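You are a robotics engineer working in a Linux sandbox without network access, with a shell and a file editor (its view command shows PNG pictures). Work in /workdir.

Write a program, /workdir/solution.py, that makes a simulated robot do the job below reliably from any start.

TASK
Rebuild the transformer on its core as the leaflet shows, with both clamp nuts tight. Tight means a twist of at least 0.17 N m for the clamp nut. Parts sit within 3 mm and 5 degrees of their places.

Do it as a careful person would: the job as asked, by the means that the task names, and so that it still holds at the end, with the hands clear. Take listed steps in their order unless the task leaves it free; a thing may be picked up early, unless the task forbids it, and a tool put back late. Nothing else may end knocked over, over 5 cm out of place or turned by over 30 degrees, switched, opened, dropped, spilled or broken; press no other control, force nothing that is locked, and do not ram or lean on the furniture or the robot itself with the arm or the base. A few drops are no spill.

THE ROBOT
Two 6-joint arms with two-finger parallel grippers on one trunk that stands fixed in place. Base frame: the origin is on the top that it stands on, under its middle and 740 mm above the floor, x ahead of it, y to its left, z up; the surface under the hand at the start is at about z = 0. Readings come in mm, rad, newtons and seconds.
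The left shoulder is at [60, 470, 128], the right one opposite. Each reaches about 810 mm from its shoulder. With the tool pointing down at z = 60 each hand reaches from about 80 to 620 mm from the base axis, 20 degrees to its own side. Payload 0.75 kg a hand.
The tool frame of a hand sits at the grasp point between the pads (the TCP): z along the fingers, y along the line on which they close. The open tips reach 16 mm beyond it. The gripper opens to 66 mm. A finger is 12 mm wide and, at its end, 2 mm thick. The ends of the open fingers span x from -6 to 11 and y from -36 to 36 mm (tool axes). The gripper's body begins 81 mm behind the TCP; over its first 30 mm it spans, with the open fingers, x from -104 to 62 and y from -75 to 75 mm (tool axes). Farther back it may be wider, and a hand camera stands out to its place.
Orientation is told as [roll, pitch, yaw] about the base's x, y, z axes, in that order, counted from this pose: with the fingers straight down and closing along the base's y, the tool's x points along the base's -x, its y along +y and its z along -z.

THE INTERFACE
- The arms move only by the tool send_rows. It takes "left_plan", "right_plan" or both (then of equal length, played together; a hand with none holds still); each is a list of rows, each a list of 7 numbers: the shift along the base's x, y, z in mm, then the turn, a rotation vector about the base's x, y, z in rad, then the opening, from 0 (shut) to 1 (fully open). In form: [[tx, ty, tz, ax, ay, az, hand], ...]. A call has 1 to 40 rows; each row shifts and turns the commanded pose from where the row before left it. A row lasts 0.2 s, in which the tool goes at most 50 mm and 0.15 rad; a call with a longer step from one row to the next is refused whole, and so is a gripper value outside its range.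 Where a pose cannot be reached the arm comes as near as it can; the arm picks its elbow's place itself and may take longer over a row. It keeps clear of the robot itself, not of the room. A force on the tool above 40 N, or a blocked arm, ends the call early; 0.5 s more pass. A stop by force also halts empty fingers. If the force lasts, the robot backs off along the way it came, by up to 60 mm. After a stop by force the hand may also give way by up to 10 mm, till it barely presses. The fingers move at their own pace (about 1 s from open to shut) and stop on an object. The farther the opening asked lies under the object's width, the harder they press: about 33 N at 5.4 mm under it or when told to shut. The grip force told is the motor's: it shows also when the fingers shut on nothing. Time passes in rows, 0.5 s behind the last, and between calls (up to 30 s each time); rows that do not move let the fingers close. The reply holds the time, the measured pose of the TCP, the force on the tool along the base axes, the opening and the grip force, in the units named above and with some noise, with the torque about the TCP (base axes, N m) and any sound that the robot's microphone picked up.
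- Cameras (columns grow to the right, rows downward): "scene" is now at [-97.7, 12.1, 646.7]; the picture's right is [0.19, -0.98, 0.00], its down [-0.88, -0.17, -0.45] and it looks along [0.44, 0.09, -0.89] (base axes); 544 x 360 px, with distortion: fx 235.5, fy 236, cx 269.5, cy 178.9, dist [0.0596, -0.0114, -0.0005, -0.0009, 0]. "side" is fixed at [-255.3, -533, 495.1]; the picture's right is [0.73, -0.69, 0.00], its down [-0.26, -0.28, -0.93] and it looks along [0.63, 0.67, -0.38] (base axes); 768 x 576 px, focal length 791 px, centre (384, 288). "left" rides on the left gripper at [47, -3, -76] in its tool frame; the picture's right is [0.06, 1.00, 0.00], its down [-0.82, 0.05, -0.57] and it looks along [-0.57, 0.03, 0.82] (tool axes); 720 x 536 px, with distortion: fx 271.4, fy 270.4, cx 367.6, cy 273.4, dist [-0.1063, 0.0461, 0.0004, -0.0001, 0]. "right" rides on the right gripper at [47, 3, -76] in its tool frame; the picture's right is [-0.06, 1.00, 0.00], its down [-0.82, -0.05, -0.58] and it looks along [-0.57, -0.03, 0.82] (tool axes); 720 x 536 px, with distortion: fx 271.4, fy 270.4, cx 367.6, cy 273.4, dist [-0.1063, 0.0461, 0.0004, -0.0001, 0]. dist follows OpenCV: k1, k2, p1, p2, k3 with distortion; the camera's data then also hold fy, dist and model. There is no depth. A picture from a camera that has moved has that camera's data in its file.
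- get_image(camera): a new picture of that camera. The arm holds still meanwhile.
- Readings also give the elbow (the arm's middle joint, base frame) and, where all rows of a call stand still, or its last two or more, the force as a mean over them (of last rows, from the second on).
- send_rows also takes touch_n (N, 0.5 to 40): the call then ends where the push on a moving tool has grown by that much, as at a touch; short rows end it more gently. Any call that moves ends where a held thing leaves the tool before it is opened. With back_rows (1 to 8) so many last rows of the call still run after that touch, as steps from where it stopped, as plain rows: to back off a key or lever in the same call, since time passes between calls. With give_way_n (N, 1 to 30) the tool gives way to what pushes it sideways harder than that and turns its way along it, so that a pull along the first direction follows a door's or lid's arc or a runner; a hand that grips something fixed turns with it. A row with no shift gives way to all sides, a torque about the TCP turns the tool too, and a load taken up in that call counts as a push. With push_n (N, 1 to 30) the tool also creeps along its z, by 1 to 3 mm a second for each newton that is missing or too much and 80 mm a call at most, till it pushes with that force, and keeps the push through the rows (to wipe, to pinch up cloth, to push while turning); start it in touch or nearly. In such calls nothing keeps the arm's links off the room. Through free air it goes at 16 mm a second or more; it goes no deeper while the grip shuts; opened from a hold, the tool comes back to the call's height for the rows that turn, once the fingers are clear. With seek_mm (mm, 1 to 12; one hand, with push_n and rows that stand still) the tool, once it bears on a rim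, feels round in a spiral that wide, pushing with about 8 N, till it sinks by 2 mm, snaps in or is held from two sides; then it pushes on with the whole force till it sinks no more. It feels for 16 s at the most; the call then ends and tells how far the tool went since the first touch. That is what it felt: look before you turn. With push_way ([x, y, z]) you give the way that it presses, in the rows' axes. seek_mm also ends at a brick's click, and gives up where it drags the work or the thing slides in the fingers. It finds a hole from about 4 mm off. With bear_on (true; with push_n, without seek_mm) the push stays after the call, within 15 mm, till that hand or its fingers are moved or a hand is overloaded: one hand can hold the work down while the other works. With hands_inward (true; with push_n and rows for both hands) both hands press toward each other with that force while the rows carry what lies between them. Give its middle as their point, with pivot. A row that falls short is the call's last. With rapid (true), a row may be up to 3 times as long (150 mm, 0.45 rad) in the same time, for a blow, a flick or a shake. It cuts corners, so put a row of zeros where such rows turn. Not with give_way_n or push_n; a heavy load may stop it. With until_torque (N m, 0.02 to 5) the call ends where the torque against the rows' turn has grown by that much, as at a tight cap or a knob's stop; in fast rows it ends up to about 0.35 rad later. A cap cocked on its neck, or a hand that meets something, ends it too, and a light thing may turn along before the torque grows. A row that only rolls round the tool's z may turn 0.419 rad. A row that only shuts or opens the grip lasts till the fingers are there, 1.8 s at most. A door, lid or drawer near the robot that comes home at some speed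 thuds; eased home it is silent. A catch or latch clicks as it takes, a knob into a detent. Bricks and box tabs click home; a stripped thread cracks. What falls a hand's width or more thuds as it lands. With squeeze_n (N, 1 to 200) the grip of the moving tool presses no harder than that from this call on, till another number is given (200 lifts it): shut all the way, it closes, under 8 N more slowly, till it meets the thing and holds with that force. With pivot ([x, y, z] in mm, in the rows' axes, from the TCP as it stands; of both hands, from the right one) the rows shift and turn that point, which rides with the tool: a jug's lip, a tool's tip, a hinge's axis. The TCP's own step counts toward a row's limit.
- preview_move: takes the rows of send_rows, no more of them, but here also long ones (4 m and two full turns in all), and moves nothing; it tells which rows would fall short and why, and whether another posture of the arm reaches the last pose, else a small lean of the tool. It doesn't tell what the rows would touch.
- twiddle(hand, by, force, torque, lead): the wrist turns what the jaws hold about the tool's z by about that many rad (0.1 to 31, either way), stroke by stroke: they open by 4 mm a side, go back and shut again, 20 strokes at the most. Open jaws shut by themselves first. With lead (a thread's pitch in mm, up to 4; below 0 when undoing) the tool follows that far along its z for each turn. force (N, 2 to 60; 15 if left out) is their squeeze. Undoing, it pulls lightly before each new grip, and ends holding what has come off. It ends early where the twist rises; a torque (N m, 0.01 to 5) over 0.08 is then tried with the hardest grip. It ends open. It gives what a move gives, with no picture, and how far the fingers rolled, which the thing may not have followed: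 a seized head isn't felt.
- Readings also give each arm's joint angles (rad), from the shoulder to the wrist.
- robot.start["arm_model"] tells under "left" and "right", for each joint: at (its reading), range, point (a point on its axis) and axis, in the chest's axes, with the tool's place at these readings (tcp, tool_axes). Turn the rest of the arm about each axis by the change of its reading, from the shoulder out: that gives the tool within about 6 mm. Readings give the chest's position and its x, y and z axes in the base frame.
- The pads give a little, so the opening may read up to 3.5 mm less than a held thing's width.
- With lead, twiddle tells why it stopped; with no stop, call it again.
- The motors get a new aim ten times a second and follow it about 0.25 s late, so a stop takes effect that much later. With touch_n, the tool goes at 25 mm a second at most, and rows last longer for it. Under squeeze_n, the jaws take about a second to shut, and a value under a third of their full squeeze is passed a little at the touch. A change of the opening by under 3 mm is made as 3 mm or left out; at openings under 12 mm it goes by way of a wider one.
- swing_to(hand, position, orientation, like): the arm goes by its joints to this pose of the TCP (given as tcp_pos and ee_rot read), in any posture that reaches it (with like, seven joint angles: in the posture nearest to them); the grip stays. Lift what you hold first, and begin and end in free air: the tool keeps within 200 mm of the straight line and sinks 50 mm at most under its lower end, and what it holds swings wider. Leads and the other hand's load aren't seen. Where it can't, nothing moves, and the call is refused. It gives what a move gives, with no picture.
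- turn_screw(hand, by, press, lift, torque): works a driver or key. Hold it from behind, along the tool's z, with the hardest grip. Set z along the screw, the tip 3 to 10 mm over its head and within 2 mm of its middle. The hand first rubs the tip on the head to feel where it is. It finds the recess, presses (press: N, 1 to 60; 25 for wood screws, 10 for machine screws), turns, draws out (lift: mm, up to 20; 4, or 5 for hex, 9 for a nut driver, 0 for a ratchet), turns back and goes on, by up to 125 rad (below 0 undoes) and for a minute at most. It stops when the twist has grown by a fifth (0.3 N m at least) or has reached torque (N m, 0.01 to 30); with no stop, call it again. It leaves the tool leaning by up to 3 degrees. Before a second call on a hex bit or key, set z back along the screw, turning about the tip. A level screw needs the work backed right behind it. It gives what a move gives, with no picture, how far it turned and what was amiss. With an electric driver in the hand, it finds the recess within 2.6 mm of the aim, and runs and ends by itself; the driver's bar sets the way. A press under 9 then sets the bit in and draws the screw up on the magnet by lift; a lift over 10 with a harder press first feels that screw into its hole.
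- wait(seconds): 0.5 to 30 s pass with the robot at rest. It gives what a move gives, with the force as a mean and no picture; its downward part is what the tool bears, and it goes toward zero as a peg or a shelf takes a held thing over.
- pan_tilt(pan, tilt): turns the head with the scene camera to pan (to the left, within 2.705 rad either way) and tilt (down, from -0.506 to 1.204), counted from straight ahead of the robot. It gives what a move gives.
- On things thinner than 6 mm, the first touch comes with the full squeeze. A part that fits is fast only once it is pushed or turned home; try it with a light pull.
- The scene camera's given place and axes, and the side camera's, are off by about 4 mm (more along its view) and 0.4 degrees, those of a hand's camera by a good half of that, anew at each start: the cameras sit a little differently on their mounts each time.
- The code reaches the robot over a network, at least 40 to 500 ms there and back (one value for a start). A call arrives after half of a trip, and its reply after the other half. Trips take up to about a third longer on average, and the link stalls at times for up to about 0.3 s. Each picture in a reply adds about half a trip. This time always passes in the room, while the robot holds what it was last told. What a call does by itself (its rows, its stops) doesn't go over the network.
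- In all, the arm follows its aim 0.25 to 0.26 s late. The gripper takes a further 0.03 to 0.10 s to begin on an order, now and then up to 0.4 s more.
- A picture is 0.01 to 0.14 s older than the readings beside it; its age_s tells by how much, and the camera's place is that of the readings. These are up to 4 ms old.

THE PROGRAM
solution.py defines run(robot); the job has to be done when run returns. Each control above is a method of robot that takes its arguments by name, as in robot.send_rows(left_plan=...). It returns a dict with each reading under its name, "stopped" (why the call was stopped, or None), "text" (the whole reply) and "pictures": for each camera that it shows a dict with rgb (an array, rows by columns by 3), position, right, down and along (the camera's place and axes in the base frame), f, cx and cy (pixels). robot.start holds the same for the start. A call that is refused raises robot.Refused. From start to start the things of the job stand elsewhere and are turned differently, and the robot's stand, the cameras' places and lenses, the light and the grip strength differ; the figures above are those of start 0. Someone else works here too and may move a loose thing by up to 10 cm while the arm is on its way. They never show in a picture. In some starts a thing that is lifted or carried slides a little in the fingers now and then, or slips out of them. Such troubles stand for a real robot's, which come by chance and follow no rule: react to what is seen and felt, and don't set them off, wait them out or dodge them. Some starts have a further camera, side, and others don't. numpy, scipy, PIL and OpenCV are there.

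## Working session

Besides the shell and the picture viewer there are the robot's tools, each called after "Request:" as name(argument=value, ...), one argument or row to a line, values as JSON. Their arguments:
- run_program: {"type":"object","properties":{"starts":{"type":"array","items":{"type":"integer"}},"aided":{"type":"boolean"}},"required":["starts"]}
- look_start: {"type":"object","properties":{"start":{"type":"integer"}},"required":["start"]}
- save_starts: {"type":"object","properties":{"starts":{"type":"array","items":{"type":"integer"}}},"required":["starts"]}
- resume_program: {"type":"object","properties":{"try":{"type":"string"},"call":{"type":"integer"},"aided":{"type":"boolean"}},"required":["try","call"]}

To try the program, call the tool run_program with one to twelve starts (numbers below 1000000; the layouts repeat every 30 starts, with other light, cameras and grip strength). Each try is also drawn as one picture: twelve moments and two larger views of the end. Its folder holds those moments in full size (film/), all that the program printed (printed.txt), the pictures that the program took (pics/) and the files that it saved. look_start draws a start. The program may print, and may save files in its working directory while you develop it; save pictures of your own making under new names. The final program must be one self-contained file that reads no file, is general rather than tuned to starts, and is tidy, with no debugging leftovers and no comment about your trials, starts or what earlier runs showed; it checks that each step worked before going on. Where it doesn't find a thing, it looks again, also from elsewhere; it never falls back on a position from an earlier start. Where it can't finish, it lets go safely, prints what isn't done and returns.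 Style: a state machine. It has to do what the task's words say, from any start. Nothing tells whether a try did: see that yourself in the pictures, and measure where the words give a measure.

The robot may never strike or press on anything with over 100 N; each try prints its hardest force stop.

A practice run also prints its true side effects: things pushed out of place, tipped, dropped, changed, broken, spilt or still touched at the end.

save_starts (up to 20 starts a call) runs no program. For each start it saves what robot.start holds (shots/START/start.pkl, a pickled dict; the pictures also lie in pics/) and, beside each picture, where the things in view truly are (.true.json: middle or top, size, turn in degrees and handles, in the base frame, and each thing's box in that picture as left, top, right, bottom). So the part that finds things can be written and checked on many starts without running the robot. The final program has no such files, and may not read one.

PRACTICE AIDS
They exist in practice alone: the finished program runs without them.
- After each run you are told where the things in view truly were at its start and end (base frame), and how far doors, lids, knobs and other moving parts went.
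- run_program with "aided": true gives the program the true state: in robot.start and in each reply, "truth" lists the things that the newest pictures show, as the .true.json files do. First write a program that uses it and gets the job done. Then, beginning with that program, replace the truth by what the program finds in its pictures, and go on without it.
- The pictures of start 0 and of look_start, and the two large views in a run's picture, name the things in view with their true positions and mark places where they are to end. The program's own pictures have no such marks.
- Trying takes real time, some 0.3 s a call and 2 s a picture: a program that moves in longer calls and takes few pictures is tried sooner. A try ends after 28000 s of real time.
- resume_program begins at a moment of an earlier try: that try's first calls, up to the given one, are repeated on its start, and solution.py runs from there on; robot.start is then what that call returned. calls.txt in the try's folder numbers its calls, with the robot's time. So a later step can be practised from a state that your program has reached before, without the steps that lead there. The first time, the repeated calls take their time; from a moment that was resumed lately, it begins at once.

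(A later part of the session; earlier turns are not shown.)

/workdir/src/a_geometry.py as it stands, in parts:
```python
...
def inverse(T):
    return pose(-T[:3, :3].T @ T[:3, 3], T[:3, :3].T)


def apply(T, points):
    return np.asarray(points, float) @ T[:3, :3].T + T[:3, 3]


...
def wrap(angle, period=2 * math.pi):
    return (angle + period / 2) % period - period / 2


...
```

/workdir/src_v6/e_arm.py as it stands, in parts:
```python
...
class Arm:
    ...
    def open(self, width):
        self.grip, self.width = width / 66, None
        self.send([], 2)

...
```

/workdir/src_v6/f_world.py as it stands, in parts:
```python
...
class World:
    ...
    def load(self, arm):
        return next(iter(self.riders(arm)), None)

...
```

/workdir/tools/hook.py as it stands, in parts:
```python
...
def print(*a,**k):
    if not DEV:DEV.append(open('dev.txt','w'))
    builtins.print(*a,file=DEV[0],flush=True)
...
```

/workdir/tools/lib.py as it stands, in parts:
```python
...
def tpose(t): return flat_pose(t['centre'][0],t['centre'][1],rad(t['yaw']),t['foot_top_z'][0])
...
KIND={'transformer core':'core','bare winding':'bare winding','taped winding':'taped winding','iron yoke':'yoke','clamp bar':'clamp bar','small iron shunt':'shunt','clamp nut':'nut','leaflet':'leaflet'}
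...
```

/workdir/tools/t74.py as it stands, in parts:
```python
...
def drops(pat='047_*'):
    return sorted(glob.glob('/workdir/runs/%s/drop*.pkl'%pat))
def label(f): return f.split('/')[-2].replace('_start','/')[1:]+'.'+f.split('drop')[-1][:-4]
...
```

```bash
cd /workdir && cat tools/t75.py; echo ------; cat tools/t73.py; echo ------; cat tools/hook.py; echo ------; cat tools/lib.py; echo -----; cat tools/t25.py; echo -----; cat tools/t71.py; echo ----; cat tools/sub.py; cat tools/build.sh
```

```text
"""Offline scan on the drop samples."""
from t74 import *
import time
from multiprocessing import get_context
Pool=get_context('spawn').Pool
np.set_printoptions(suppress=True,linewidth=200,precision=2)
def prepare(f,use=(0,1,2,4,5)):
    d=pickle.load(open(f,'rb'));job=pickle.loads(d['job']);w=job.world;part=w.parts[d['index']];S=[]
    for k,(side,reply,pic,tr) in enumerate(d['shots']):
        if k not in use:continue
        arm=[a for a in w.arms if a.side==side][0];arm.read(reply);v=View(pic);v.camera=arm.camera
        marks=sorted([t for t in w.loose() if t.found and t.kind not in('shunt','nut')],key=lambda t:norm(t.pose[:2,3]-d['place'][:2]))[:1]
        for m in marks:w.sight(arm,v,m)
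        S.append(Surplus(v,w.screens(arm,[w.leaflet])))
    return d,w,part,S
def one(f):
    t0=time.time();d,w,part,S=prepare(f);t1=time.time();B=w.bodies([w.leaflet])
    c=np.array(d['truth']['centre']) if d['truth'] else None
    place=d['place'][:2] if c is None or norm(c[:2]-d['place'][:2])<110 else c[:2]+(20,-20)
    r,lie,T=scan(S,part.kind,place,B);m=apply(T,SHAPES[lie].middle);t2=time.time()
    far=scan(S,part.kind,m[:2]+(150+SHAPES[part.kind].corners()[:,0].max())*unit(w.core.pose[:2,3]-m[:2]+(1,1)),B)
    seats=[(s.kind[:2],agreement(S,SHAPES[s.kind],w.core.pose@pose((s.x,0,s.z)))[0]) for s in [s for s in SEATS if all(p.seat!=s for p in w.parts)][:1]]
    on=[(p.kind[:2],agreement([Surplus.__new__(Surplus) and type('S',(),dict(view=s.view,bodies=[b for b in s.bodies if norm(b[1]-p.pose)>5 or len(b[0].edges)!=len(p.shape.edges)])) for s in S],p.shape,p.pose)[0]) for p in sorted([p for p in w.parts if p.seat],key=lambda p:p.seat.z)[-1:]]
    return '%-8s %-17s %s m%.3f z%3.0f low%3.0f tilt%3.0f err %-19s | far %.3f d%3.0f| empty %s seated %s %.0fs'%(label(f),lie,'bad' if d['bad'] else 'ok ',r,m[2],SHAPES[lie].lowest(T),np.degrees(np.arccos(T[2,2])),None if c is None else str((m-c).round().astype(int))+str(d['truth']['tilt']),far[0],norm(apply(far[2],SHAPES[far[1]].middle)-m),' '.join('%s %.2f'%x for x in seats),' '.join('%s %.2f'%x for x in on),t2-t1),None
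if __name__=='__main__':
    with Pool(2) as p:R=p.map(one,drops(sys.argv[1]),1)
    print('\n'.join(r[0] for r in R))
------
"""Data collection: drops parts over the core and over loose parts, and saves views of where they landed."""
import sys; sys.path.insert(0,'/workdir/tools')
from hook import *
import hook,builtins
REST={'shunt':(4.5,7),'nut':(7,12),'yoke':(8,16),'clamp bar':(5,12),'bare winding':(9.5,),'taped winding':(9.5,)}
S=dict(n=0,bad=False,done=set())
def drop(job,arm,part,host,rng):
    w=job.world;size=abs(host.shape.corners()[:,:2]).max(0)*(0.8 if host is w.core else 0.6)
    xy=apply(host.pose,(*(rng.uniform(-1,1,2)*size),0))
    z=118 if host is w.core else rng.choice([45,90])
    T=flat_pose(*xy[:2],yaw_of(part.pose),z)@inverse(part.riding)
    job.travel(arm,arm.within_reach(T));arm.open(66)
    place=part.pose[:3,3].copy();part.lose(fallen=True);arm.move(at_height(arm.tool,190))
    attach(job,None);saved=pickle.dumps(job);attach(job,G['robot'])
    a=job.nearest_arm(place);shots=[];truth={}
    for back,zz,turn in((60,150,-2.3),(60,150,-1.2),(60,150,0),(0,170,0),(60,150,1.2),(60,150,2.3)):
        try:job.look_from(a,place,back,zz,turn)
        except Trouble as t:hook.print('look',t);continue
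        r=G['robot'].get_image(camera=a.side);shots.append((a.side,{k:v for k,v in a.reply.items() if k!='pictures'},r['pictures'][a.side],r['truth']))
    job.make_room(None);r=G['robot'].get_image(camera='scene')
    T=[t for s in shots for t in s[3]]+r['truth']
    known=[p.pose[:3,3] for p in w.parts if p.found and p.kind==part.kind]
    T=[t for t in T if KIND[t['name']]==part.kind and all(norm(k[:2]-t['centre'][:2])>6 for k in known)]
    t=min(T,key=lambda t:norm(place[:2]-t['centre'][:2])) if T else None
    bad=t is None or min(abs(t['centre'][2]-z) for z in REST[part.kind])>1.1 or abs(wrap(t['tilt'],90))>(12 if part.kind=='nut' else 3)
    S['n']+=1;pickle.dump(dict(job=saved,index=w.parts.index(part),place=place,shots=shots,scene=r['pictures']['scene'],truth=t,host=host.kind,bad=bad),open('drop%d.pkl'%S['n'],'wb'))
    builtins.print('DROP',part.kind,'on',host.kind,'bad' if bad else 'ok',t and (t['centre'][2],t['tilt']))
    return bad
def run(robot):
    rng=np.random.default_rng(int(abs(robot.start['left_tcp_pos'][0]*1000+robot.start['right_tcp_pos'][1]*77)))
    first=rng.choice([0,1,1,2,3,4,5,6]);carry=Job.carry
    def c(job):
        arm,part,seat=job.trip.arm,job.trip.thing,job.trip.seat
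        if SEATS.index(seat)>=first and (seat not in S['done'] or rng.random()<0.5):
            S['done'].add(seat);S['bad']=drop(job,arm,part,job.world.core,rng)
            return State.SURVEY
        return carry(job)
    Job.carry=c;lib.print=hook.print
    job=drive(robot,until=lambda j:S['bad'] or len(j.open_seats())<2,patch=quick)
    w=job.world;used=set()
    for part in rng.permutation(np.array([p for p in w.parts if p.found and not p.carrier],object)):
        hosts=[h for h in w.parts if h.found and not h.carrier and h is not part and h not in used and h.kind!='nut']
        if part in used or not hosts or not part.found:continue
        takes=job.planner.takes(part)
        hosts=[(h,t) for h in hosts for t in takes[:6] if t[1].strain(tool_pose((*h.pose[:2,3],90),0))<2]
        if not hosts:continue
        h,(cost,arm,grasp)=hosts[rng.integers(len(hosts))];used|={h,part}
        try:
            job.trip=Trip(0,arm,part,grasp,part.pose);part.inspected=True
            job.take();drop(job,arm,part,h,rng)
        except Trouble as t:hook.print('loose',t);job.recover()
------
"""Development wrapper: logs, overlays and checkpoints round the job."""
import lib,time
from lib import *
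np.set_printoptions(suppress=True,linewidth=200,precision=2)
import builtins
DEV=[]
def print(*a,**k):
    if not DEV:DEV.append(open('dev.txt','w'))
    builtins.print(*a,file=DEV[0],flush=True)
def both(*a,**k):
    print('!!',*a);builtins.print('c%d'%G['robot'].n,*a)
lib.print=both
K=np.array([1,1,1,57.3,57.3,57.3])
G=dict(n=0,robot=None,job=None,t0=time.time())
NAME={id(s):k for k,s in SHAPES.items()}
_search=lib.search
def search(view,shape,T,free,others=(),attached=(),**k):
    f=_search(view,shape,T,free,others,attached,**k);G['n']+=1
    name=NAME.get(id(shape)) or [k for k,s in SHAPES.items() if s.edges.shape==shape.edges.shape and s.solids[0][1]==shape.solids[0][1]+0] or 'fingers'
    if not isinstance(name,str):name=name[0]
    cv2.imwrite('v%03d_%s.jpg'%(G['n'],name.replace(' ','')),draw(view,[f]))
    pickle.dump((G['n'],G['robot'].n,name,view.camera,T,free,[(NAME.get(id(s),s),P) for s,P in others],[(NAME.get(id(s),s),P) for s,P in attached],f.pose,f.score),G['fits']);G['fits'].flush()
    print('    v%03d c%d %s s%.2f n%d chi%.0f'%(G['n'],G['robot'].n,name,f.score,f.count,f.amounts@f.amounts),(difference(f.pose,T)*K).round(1))
    return f
lib.search=search
def wrapm(cls,name,after):
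    fn=getattr(cls,name)
    def w(self,*a,**k):
        n=G['robot'].n;r=fn(self,*a,**k);after(self,r,G['robot'].n-n,*a,**k);return r
    setattr(cls,name,w)
F=lambda a:np.round(a.reply[a.side+'_force']).astype(int)
wrapm(Arm,'move',lambda a,r,n,*g,**k:print('    move',g[-1][:3,3].round().astype(int),'err',(difference(g[-1],a.tool)*K).round(1),'F',F(a),[e for e in extra(a.reply) if 'so far' not in e] or ''))
wrapm(Arm,'nudge',lambda a,r,n,g,p,*x,**k:print('    nudge',r,n,'calls',(apply(g,p)-apply(a.tool,p)).round(2),(difference(g,a.tool)*K)[3:].round(1)))
def tr(a):
    t=a.reply.get('truth') or []
    return ' '.join('%s %d/%d/%d'%(x['name'][-3:],x['centre'][2],x['yaw'],x['tilt']) for x in t if x['name'][-3:] in('nut','ore','bar') and x['centre'][2]>20)
wrapm(Job,'regrip',lambda j,r,n,a,nut,*x:print('    nut on core',j.on_core(nut)[:3,3].round(2),'gap %.2f'%nut.gap))
def off(a):
    j=G['job'];p=j.world.load(a)
    return (difference(j.on_core(p),j.trip.target)*K).round(1) if p and j.trip.seat and j.trip.target is not None else a.tool[:3,3].round(1)
wrapm(Arm,'dip',lambda a,r,n,d:print('    dip %.1f'%r,off(a),'F',F(a)))
wrapm(Arm,'roll',lambda a,r,n,*x,**k:print('    roll',np.round(x,2),'STOP' if r else '','at %.2f'%a.rolled,a.tool[:3,3].round(1),'F',F(a),'tw %.2f lead %.3f'%(a.twist,abs(a.chain.solve(a.aim)[5]-a.q[5])),tr(a),'op',a.opening,[e for e in extra(a.reply) if 'so far' not in e and 'stopped in' not in e] or ''))
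wrapm(Arm,'press',lambda a,r,n,f:print('    press',n,'calls',a.tool[:3,3].round(1),'F',F(a),'lead',((a.chain.solve(a.aim)-a.q)*1000).round(),'tilt',np.degrees(a.tool[2,:2]).round(1)))
wrapm(Arm,'close',lambda a,r,n,w:print('    closed',r,a.opening,a.reply[a.side+'_finger_force']))
wrapm(Job,'look_at_work',lambda j,r,n,a:print('    part vs seat',off(a)))
wrapm(Job,'judge',lambda j,r,n,p,s:print('    judge',p.kind,r,(difference(p.riding if p.carrier is j.world.core else j.on_core(p),flat_pose(s.x,0,0,s.z))*K)[:3].round(1)))
wrapm(World,'weigh_lies',lambda w,r,n,*a:print('    lies',[(round(m,2),l,T[:3,3].round(1).tolist(),round(np.degrees(yaw_of(T)))) for m,l,T in r]))
def quick(job):
    def run_nut(self):
        _, arm, nut, _, _, seat, _ = self.trip
        arm.roll(ROLL_LIMIT-arm.rolled,until_torque=0.1);self.regrip(arm,nut,-ROLL_LIMIT-arm.rolled,3.3);arm.roll(2.8,until_torque=0.1);nut.tight=True;nut.gap=0;arm.relax()
        return self.let_go(nut.on_stud)
    Job.run_nut=run_nut;Nut.is_high=False;lib.MOST_TROUBLES=6
def attach(job,robot):
    job.world.robot=robot
    for a in job.world.arms:a.robot=robot
def drive(robot,resume=None,until=None,patch=None):
    robot=G['robot']=Log(robot);G['fits']=open('fits.pkl','wb')
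    if resume:
        job,robot.n=pickle.load(open('/workdir/runs/%s.pkl'%resume,'rb'));attach(job,robot)
        for t in (job.world.leaflet,job.world.core,*job.world.parts):t.__dict__.pop('shape',0);t.__dict__.setdefault('lie',t.kind);t.__dict__.setdefault('fallen',False);t.__dict__.setdefault('tight',False)
        for a in job.world.arms:a.read(robot.start);a.__dict__.setdefault('free_trim',np.zeros(6));a.roll_sign=np.sign(a.chain.axes[5]@a.chain.tool[:3,2])
    else: job=Job(robot)
    G['job']=job
    if patch:patch(job)
    while job.state is not State.END and not (until and until(job)):
        t=job.trip
        if job.state.name not in('PLAN',):
            attach(job,None)
            st=job.world.stand;pickle.dump((job,robot.n),open('ck%d_%s.pkl'%(robot.n,job.state.name),'wb'));attach(job,robot)
        print('==',job.state.name,'call',robot.n,'%.0fs'%(time.time()-G['t0']),'t=%.0f'%max(a.reply['t'] for a in job.world.arms),(t.arm.side,t.thing.lie,'slide'*t.sliding,t.thing.pose[:2,3].round(),'lean %.0f'%np.degrees(lean_of(t.grasp.pose)),'seat' if t.seat else t.target[:2,3].round(),'%.1f'%t.cost) if job.state.name=='TAKE' else '')
        job.advance()
    job.report();builtins.print('real %.0f s'%(time.time()-G['t0']))
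    return job
def nyaw(j):
    arm=j.trip.arm;S=j.core_seen@pose((j.trip.seat.x,0,104));T=arm.reply.get('truth') or []
    ny=[t['yaw'] for t in T if 'nut' in t['name'] and norm(np.array(t['centre'])-S[:3,3])<25];c=[t['yaw'] for t in T if 'core' in t['name']]
    return (ny[0]-c[0]+720)%360 if ny and c else -1
def wander(j):
    return apply(inverse(j.trip.arm.tool),(j.core_seen@j.trip.thing.on_stud)[:3,3])[0]-GRIP_POINT[0]
_roll=Arm.roll;G['rolls']=[]
def roll(a,*x,**k):
    j=G['job'];r0=a.rolled;r=_roll(a,*x,**k)
    if j.state.name in('TIGHTEN','RUN_NUT') and k.get('pace'):G['rolls'].append('%d:%.2f'%(nyaw(j),a.twist)+('S%.0f'%np.degrees(a.rolled-r0) if r else ''))
    return r
Arm.roll=roll
def stroke(j,r,n,a,nut,*x):
    print('  STROKE',a.side,'sq%.0f'%a.reply[a.side+'_finger_force'],x or 'pressed',' '.join(G['rolls']),'w%.1f'%wander(j),'z%.1f'%apply(inverse(j.core_seen),apply(a.tool,GRIP_POINT))[2],'%d calls'%n);G['rolls'].clear()
wrapm(Job,'turn_to',stroke)
wrapm(Job,'turn_pressed',stroke)
------
import glob,sys
sys.path.insert(0,'/workdir/tools')
from common import *
from dev import *
from mont import mont
for _f in sorted(glob.glob('/workdir/src/*.py')):
    exec(compile(open(_f).read(),_f,'exec'))
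def draw(view,fits,scale=1,box=None,g=0.6):
    im=gain(view.rgb,g)
    if box is None: box=(0,0,*view.size)
    if box=='auto':
        px=np.vstack([(f.outline if hasattr(f,'outline') else f).pixels for f in fits]); lo=np.maximum(px.min(0)-15,0).astype(int);hi=np.minimum(px.max(0)+15,view.size).astype(int);box=(*lo,*(hi-lo))
    x,y,w,h=box
    if scale>20: scale=scale/max(w,h)
    im=cv2.resize(im[y:y+h,x:x+w],None,fx=scale,fy=scale,interpolation=cv2.INTER_CUBIC)
    for f in fits:
        if hasattr(f,'outline'):
            if not f.count: continue
            px=view.project(apply(f.pose,f.outline.local));sup=f.support if len(f.support)==len(px) else np.zeros(len(px))
        else: px=f.pixels;sup=np.ones(len(px))
        for p,s in zip(px,sup):
            q=(p-[x,y]+0.5)*scale-0.5
            cv2.circle(im,(int(round(q[0]*4)),int(round(q[1]*4))),3,(0,255,0) if s>0.4 else (0,0,255),-1,cv2.LINE_AA,2)
    return im
def tpose(t): return flat_pose(t['centre'][0],t['centre'][1],rad(t['yaw']),t['foot_top_z'][0])
def rpose(r,h): return pose(r[h+'_tcp_pos'],rmat(r[h+'_ee_rot']))
KIND={'transformer core':'core','bare winding':'bare winding','taped winding':'taped winding','iron yoke':'yoke','clamp bar':'clamp bar','small iron shunt':'shunt','clamp nut':'nut','leaflet':'leaflet'}
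def fits(run):
    """Replays the searches of a run: yields (n, name, view, T, free, others, attached, pose, score)."""
    L=readlog('runs/'+run);f=open('runs/'+run+'/fits.pkl','rb');calls=[x for x in L if x[0] not in('start','note')];off=None
    sh=lambda l:[(SHAPES[s] if isinstance(s,str) else s,P) for s,P in l]
    while True:
        try:n,c,name,cam,T,free,o,a,P,sc=pickle.load(f)
        except EOFError:return
        if name=='fingers':off=0;continue
        if off is None: off=c-1-[i for i,x in enumerate(calls) if x[0]=='get_image' and x[1]['camera']!='scene'][0]
        k,kw,r=calls[c-1-off];v=View(r['pictures'][kw['camera']]);v.camera=cam;v.reply=r
        yield n,name,v,T,free,sh(o),sh(a),P,sc
-----
from lib import *
import time
np.set_printoptions(suppress=True,linewidth=200,precision=2)
class R: pass
World.sight_fingers=lambda *a:None
def world(s):
    r=R();r.start=load(s);w=World(r)
    for t in truth(s):
        k=KIND[t['name']];th=[x for x in (w.leaflet,w.core,*w.parts) if x.kind==k and not x.found][0]
        T=tpose(t) if k!='leaflet' else flat_pose(*t['centre'][:2],rad(t['yaw']+90))@pose((-96,0,0))
        w.belief.mean[th.index]=(*T[:2,3],yaw_of(T));th.found=True
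    return w
def put(th,T): th.belief.mean[th.index]=(*T[:2,3],yaw_of(T))
if __name__=='__main__':
  for s in map(int,sys.argv[1:]) if sys.argv[1:] else range(30):
    w=world(s);P=Planner(w);o=[];t0=time.time()
    d=lambda t:'%s%s%s'%(t.arm.side[0].upper(),'' if lean_of(t.grasp.pose)<.01 else '/%d'%round(np.degrees(lean_of(t.grasp.pose))),'w' if abs(t.grasp.pose[:2,3]).max()>13 else '')
    while P.misfit(w.core,[w.core.pose])[0]>MOST_MISFIT:
        t=P.slide_trip(w.core)
        if not t:o.append('NO CORE TRIP');break
        o.append('[%s %s %s %.1f]'%(t.thing.kind,d(t),(difference(t.target,t.thing.pose)*[1,1,1,1,1,57])[[0,1,5]].round().astype(int),t.cost));put(t.thing,t.target)
    for seat in SEATS:
        for k in range(3):
            t=P.next_trip(seat)
            if not t:o.append('NONE '+seat.kind);break
            if t.seat:
                t.thing.carrier=w.core;t.thing.seat=seat;t.thing.riding=flat_pose(seat.x,0,0,seat.z);o.append('%s%s %.1f |'%(seat.kind[:2],d(t),t.cost));break
            o.append('(%s%s>%d,%d)'%('SLIDE '*t.sliding,d(t),*t.target[:2,3]));put(t.thing,t.target)
    print(s,'%.0fs'%(time.time()-t0),' '.join(o))
-----
from t25 import *
w=world(15);P=Planner(w)
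bw=w.parts[0];bw.carrier=w.core;bw.seat=SEATS[0];bw.riding=flat_pose(0,0,0,22.7)
s1,s2=[p for p in w.parts if p.kind=='shunt']
s1.carrier=w.core;s1.seat=SEATS[1];s1.riding=flat_pose(-24,0,0,41.7)
put(s2,flat_pose(77,-47,rad(2)))
print(P.takes(s2),P.next_trip(SEATS[2]))
for name,wo in (('all',[s2]),('no core',[s2,w.core,bw,s1])):
    cloud=w.obstacles(wo)
    for arm in w.arms:
        print(name,arm.side,[(round(np.degrees(lean_of(g.pose))),g.width,round(min(hand_shape(g.opening).clearance(shifted(s2.pose@g.pose,z*UP),cloud) for z in(0,35,70,110)),1),round(arm.strain(s2.pose@g.pose),1)) for g in grasps('shunt')[:14]])
----
def sub(path,old,new):
    path='/workdir/'+path
    s=open(path).read(); assert s.count(old)==1,(path,old,s.count(old)); open(path,'w').write(s.replace(old,new))
def cut(path,a,b,new):
    path='/workdir/'+path
    s=open(path).read(); assert s.count(a)==1,(a,s.count(a)); i=s.index(a);j=s.index(b,i); open(path,'w').write(s[:i]+new+s[j:])
#!/bin/bash
cd /workdir && cat src/*.py | python -c "import sys;print(sys.stdin.read().rstrip())" > final.py && python -m py_compile final.py && wc final.py && awk 'length>120' final.py
```

```bash
cd /workdir && ls runs | tail -30; ls runs/047_* | head -60; du -sh runs; df -h /workdir | tail -1; free -m
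```

```text
043_start63
044_start52
044_start60
045_start44
045_start45
045_start47
046_start64
046_start65
046_start66
046_start67
046_start68
046_start69
046_start70
046_start71
046_start72
046_start73
046_start74
046_start75
047_start1
047_start10
047_start11
047_start12
047_start13
047_start14
047_start17
047_start18
047_start2
047_start22
047_start5
047_start8
runs/047_start1:
calls.txt
ck0_SURVEY.pkl
ck11_CALIBRATE.pkl
ck20_TAKE.pkl
ck22_TAKE.pkl
ck32_CARRY.pkl
ck35_ALIGN.pkl
ck39_INSERT.pkl
ck3_CALIBRATE.pkl
ck55_CHECK.pkl
ck56_TAKE.pkl
ck59_TAKE.pkl
ck67_SET_DOWN.pkl
ck77_TAKE.pkl
ck90_CARRY.pkl
dev.txt
film
film.png
fits.pkl
log.pkl
pics
printed.txt
solution.py
v001_fingers.jpg
v002_fingers.jpg
v003_core.jpg
v004_yoke.jpg
v005_core.jpg
v006_tapedwinding.jpg
v007_tapedwinding.jpg
v008_core.jpg
v009_core.jpg
v010_tapedwinding.jpg
v011_tapedwinding.jpg
v012_core.jpg
v013_yoke.jpg
v014_core.jpg
v015_yoke.jpg
v016_core.jpg
v017_yoke.jpg
v018_core.jpg
v019_barewinding.jpg
v020_barewinding.jpg
v021_barewinding.jpg
v022_barewinding.jpg
v023_core.jpg
v024_barewinding.jpg
v025_barewinding.jpg
v026_core.jpg
v027_barewinding.jpg
v028_barewinding.jpg
v029_core.jpg
v030_barewinding.jpg
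v031_barewinding.jpg
v032_core.jpg
v033_barewinding.jpg
v034_shunt.jpg
v035_shunt.jpg
v036_shunt.jpg
17G	runs
/dev/vda        252G   18G   64G  23% /
               total        used        free      shared  buff/cache   available
Mem:            3984         350        3538          13         346        3634
Swap:              0           0           0
```

```bash
cd /workdir && cat tools/t74.py && cat > tools/t76.py <<'EOF'
from t74 import *
import collections
names=collections.Counter()
for f in drops('047'):
    d=pickle.load(open(f,'rb'));job=pickle.loads(d['job']);w=job.world
    T={}
    for s in d['shots']:
        for t in s[3]:
            names[t['name']]+=1;T[(t['name'],tuple(np.round(np.array(t['centre'][:2])/5)))]=t
    core=[t for t in T.values() if 'core' in t['name']]
    out=[]
    if core and d['host']=='core':
        C=tpose(core[0]);C[2,3]=0
        for t in T.values():
            if t['centre'][2]>25 and KIND.get(t['name']) in('shunt','yoke','clamp bar'):
                out.append((KIND[t['name']],apply(inverse(C),t['centre']).round(1).tolist(),round(wrap(t['yaw']-core[0]['yaw'],90)),t['tilt']))
    print(label(f),w.parts[d['index']].kind,'on',d['host'],len([p for p in w.parts if p.seat]),out,flush=True)
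print(names)
EOF
cd tools && timeout 500 python t76.py
```

```text
from lib import *
import __main__,lib
def drops(pat='047_*'):
    return sorted(glob.glob('/workdir/runs/%s/drop*.pkl'%pat))
def label(f): return f.split('/')[-2].replace('_start','/')[1:]+'.'+f.split('drop')[-1][:-4]
if __name__=='__main__':
    ims=[]
    for f in drops(sys.argv[1]):
        d=pickle.load(open(f,'rb'))
        if not d['bad']:continue
        job=pickle.loads(d['job']);part=job.world.parts[d['index']]
        c=np.array(d['truth']['centre']) if d['truth'] else d['place']*(1,1,.3)
        V=[View(s[2]) for s in d['shots']];k=min(2,len(V)-1);v=V[k];p=v.project(c).astype(int);h=110 if d['truth'] else 170
        im=np.pad(gain(v.rgb,.6),((200,200),(200,200),(0,0)));p=np.clip(p,0,v.size)+200;im=im[p[1]-h:p[1]+h,p[0]-h:p[0]+h].copy();im=cv2.resize(im,(250,250))
        cv2.putText(im,label(f)+' '+part.kind,(3,14),0,.45,(0,255,255),1);ims.append(im)
    mont(ims,cols=6,width=1500)
Counter()
```

```bash
cd /workdir/tools && sed -i "s/drops('047')/drops()/" t76.py && timeout 500 python t76.py
```

```text
47/10.1 nut on core 6 [('yoke', [0.0, 0.0, 79.0], 1, 0), ('clamp bar', [-0.8, 0.6, 92.0], 0, 0), ('shunt', [-25.0, 0.1, 47.0], 0, 0), ('shunt', [22.8, 0.3, 47.0], 1, 0)]
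47/11.1 shunt on core 1 []
47/11.2 nut on taped winding 1 []
47/11.3 nut on shunt 1 []
47/12.1 shunt on core 1 []
47/12.2 nut on yoke 1 []
47/12.3 shunt on taped winding 1 []
47/13.1 clamp bar on core 5 []
47/14.1 nut on core 6 [('yoke', [1.3, 0.5, 79.0], -1, 0), ('clamp bar', [0.4, 0.9, 92.0], 0, 0), ('shunt', [-23.2, -1.0, 47.0], 0, 0), ('shunt', [25.1, 0.2, 47.0], 0, 0)]
47/17.1 yoke on core 4 [('shunt', [-23.1, 0.4, 47.0], 0, 0), ('shunt', [23.1, -0.4, 47.0], 0, 0)]
47/17.2 clamp bar on core 5 [('yoke', [0.0, 0.0, 79.0], 0, 180), ('shunt', [-23.1, 0.4, 47.0], 0, 0), ('shunt', [23.1, -0.4, 47.0], 0, 0)]
47/18.1 taped winding on core 3 [('shunt', [-24.1, -1.2, 47.0], 0, 0), ('shunt', [25.0, 0.1, 47.0], 0, 0)]
47/18.2 yoke on core 4 [('shunt', [-23.0, -0.2, 47.0], 0, 0), ('shunt', [25.1, 1.1, 47.0], 0, 0)]
47/18.3 clamp bar on core 5 [('yoke', [-1.0, 1.0, 79.0], 1, 180), ('clamp bar', [86.0, -60.0, 51.0], 31, 143), ('shunt', [-23.0, -0.2, 47.0], 0, 0), ('shunt', [25.1, 1.1, 47.0], 0, 0)]
47/2.1 taped winding on core 3 [('shunt', [-24.0, -1.7, 47.0], 0, 0), ('shunt', [24.3, 0.8, 47.0], 0, 0)]
47/2.2 clamp bar on yoke 3 []
47/22.1 shunt on core 1 []
47/22.2 shunt on core 2 [('shunt', [25.1, 0.6, 47.0], 0, 180)]
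47/22.3 taped winding on core 3 [('shunt', [-23.3, 0.4, 47.0], 0, 0), ('shunt', [25.1, 0.6, 47.0], 0, 180)]
47/22.4 nut on clamp bar 3 []
47/5.1 taped winding on core 3 [('shunt', [-23.2, 0.6, 47.0], -1, 0), ('shunt', [23.2, -0.6, 47.0], 0, 0)]
47/5.2 taped winding on core 3 [('shunt', [-23.2, 0.6, 47.0], 0, 0), ('shunt', [23.2, -0.6, 47.0], 0, 0)]
47/5.3 yoke on core 4 []
47/8.1 taped winding on core 3 []
47/8.2 clamp bar on yoke 3 []
Counter({'small iron shunt': 216, 'clamp nut': 216, 'transformer core': 108, 'bare winding': 108, 'taped winding': 108, 'iron yoke': 108, 'clamp bar': 108, 'leaflet': 106})
```

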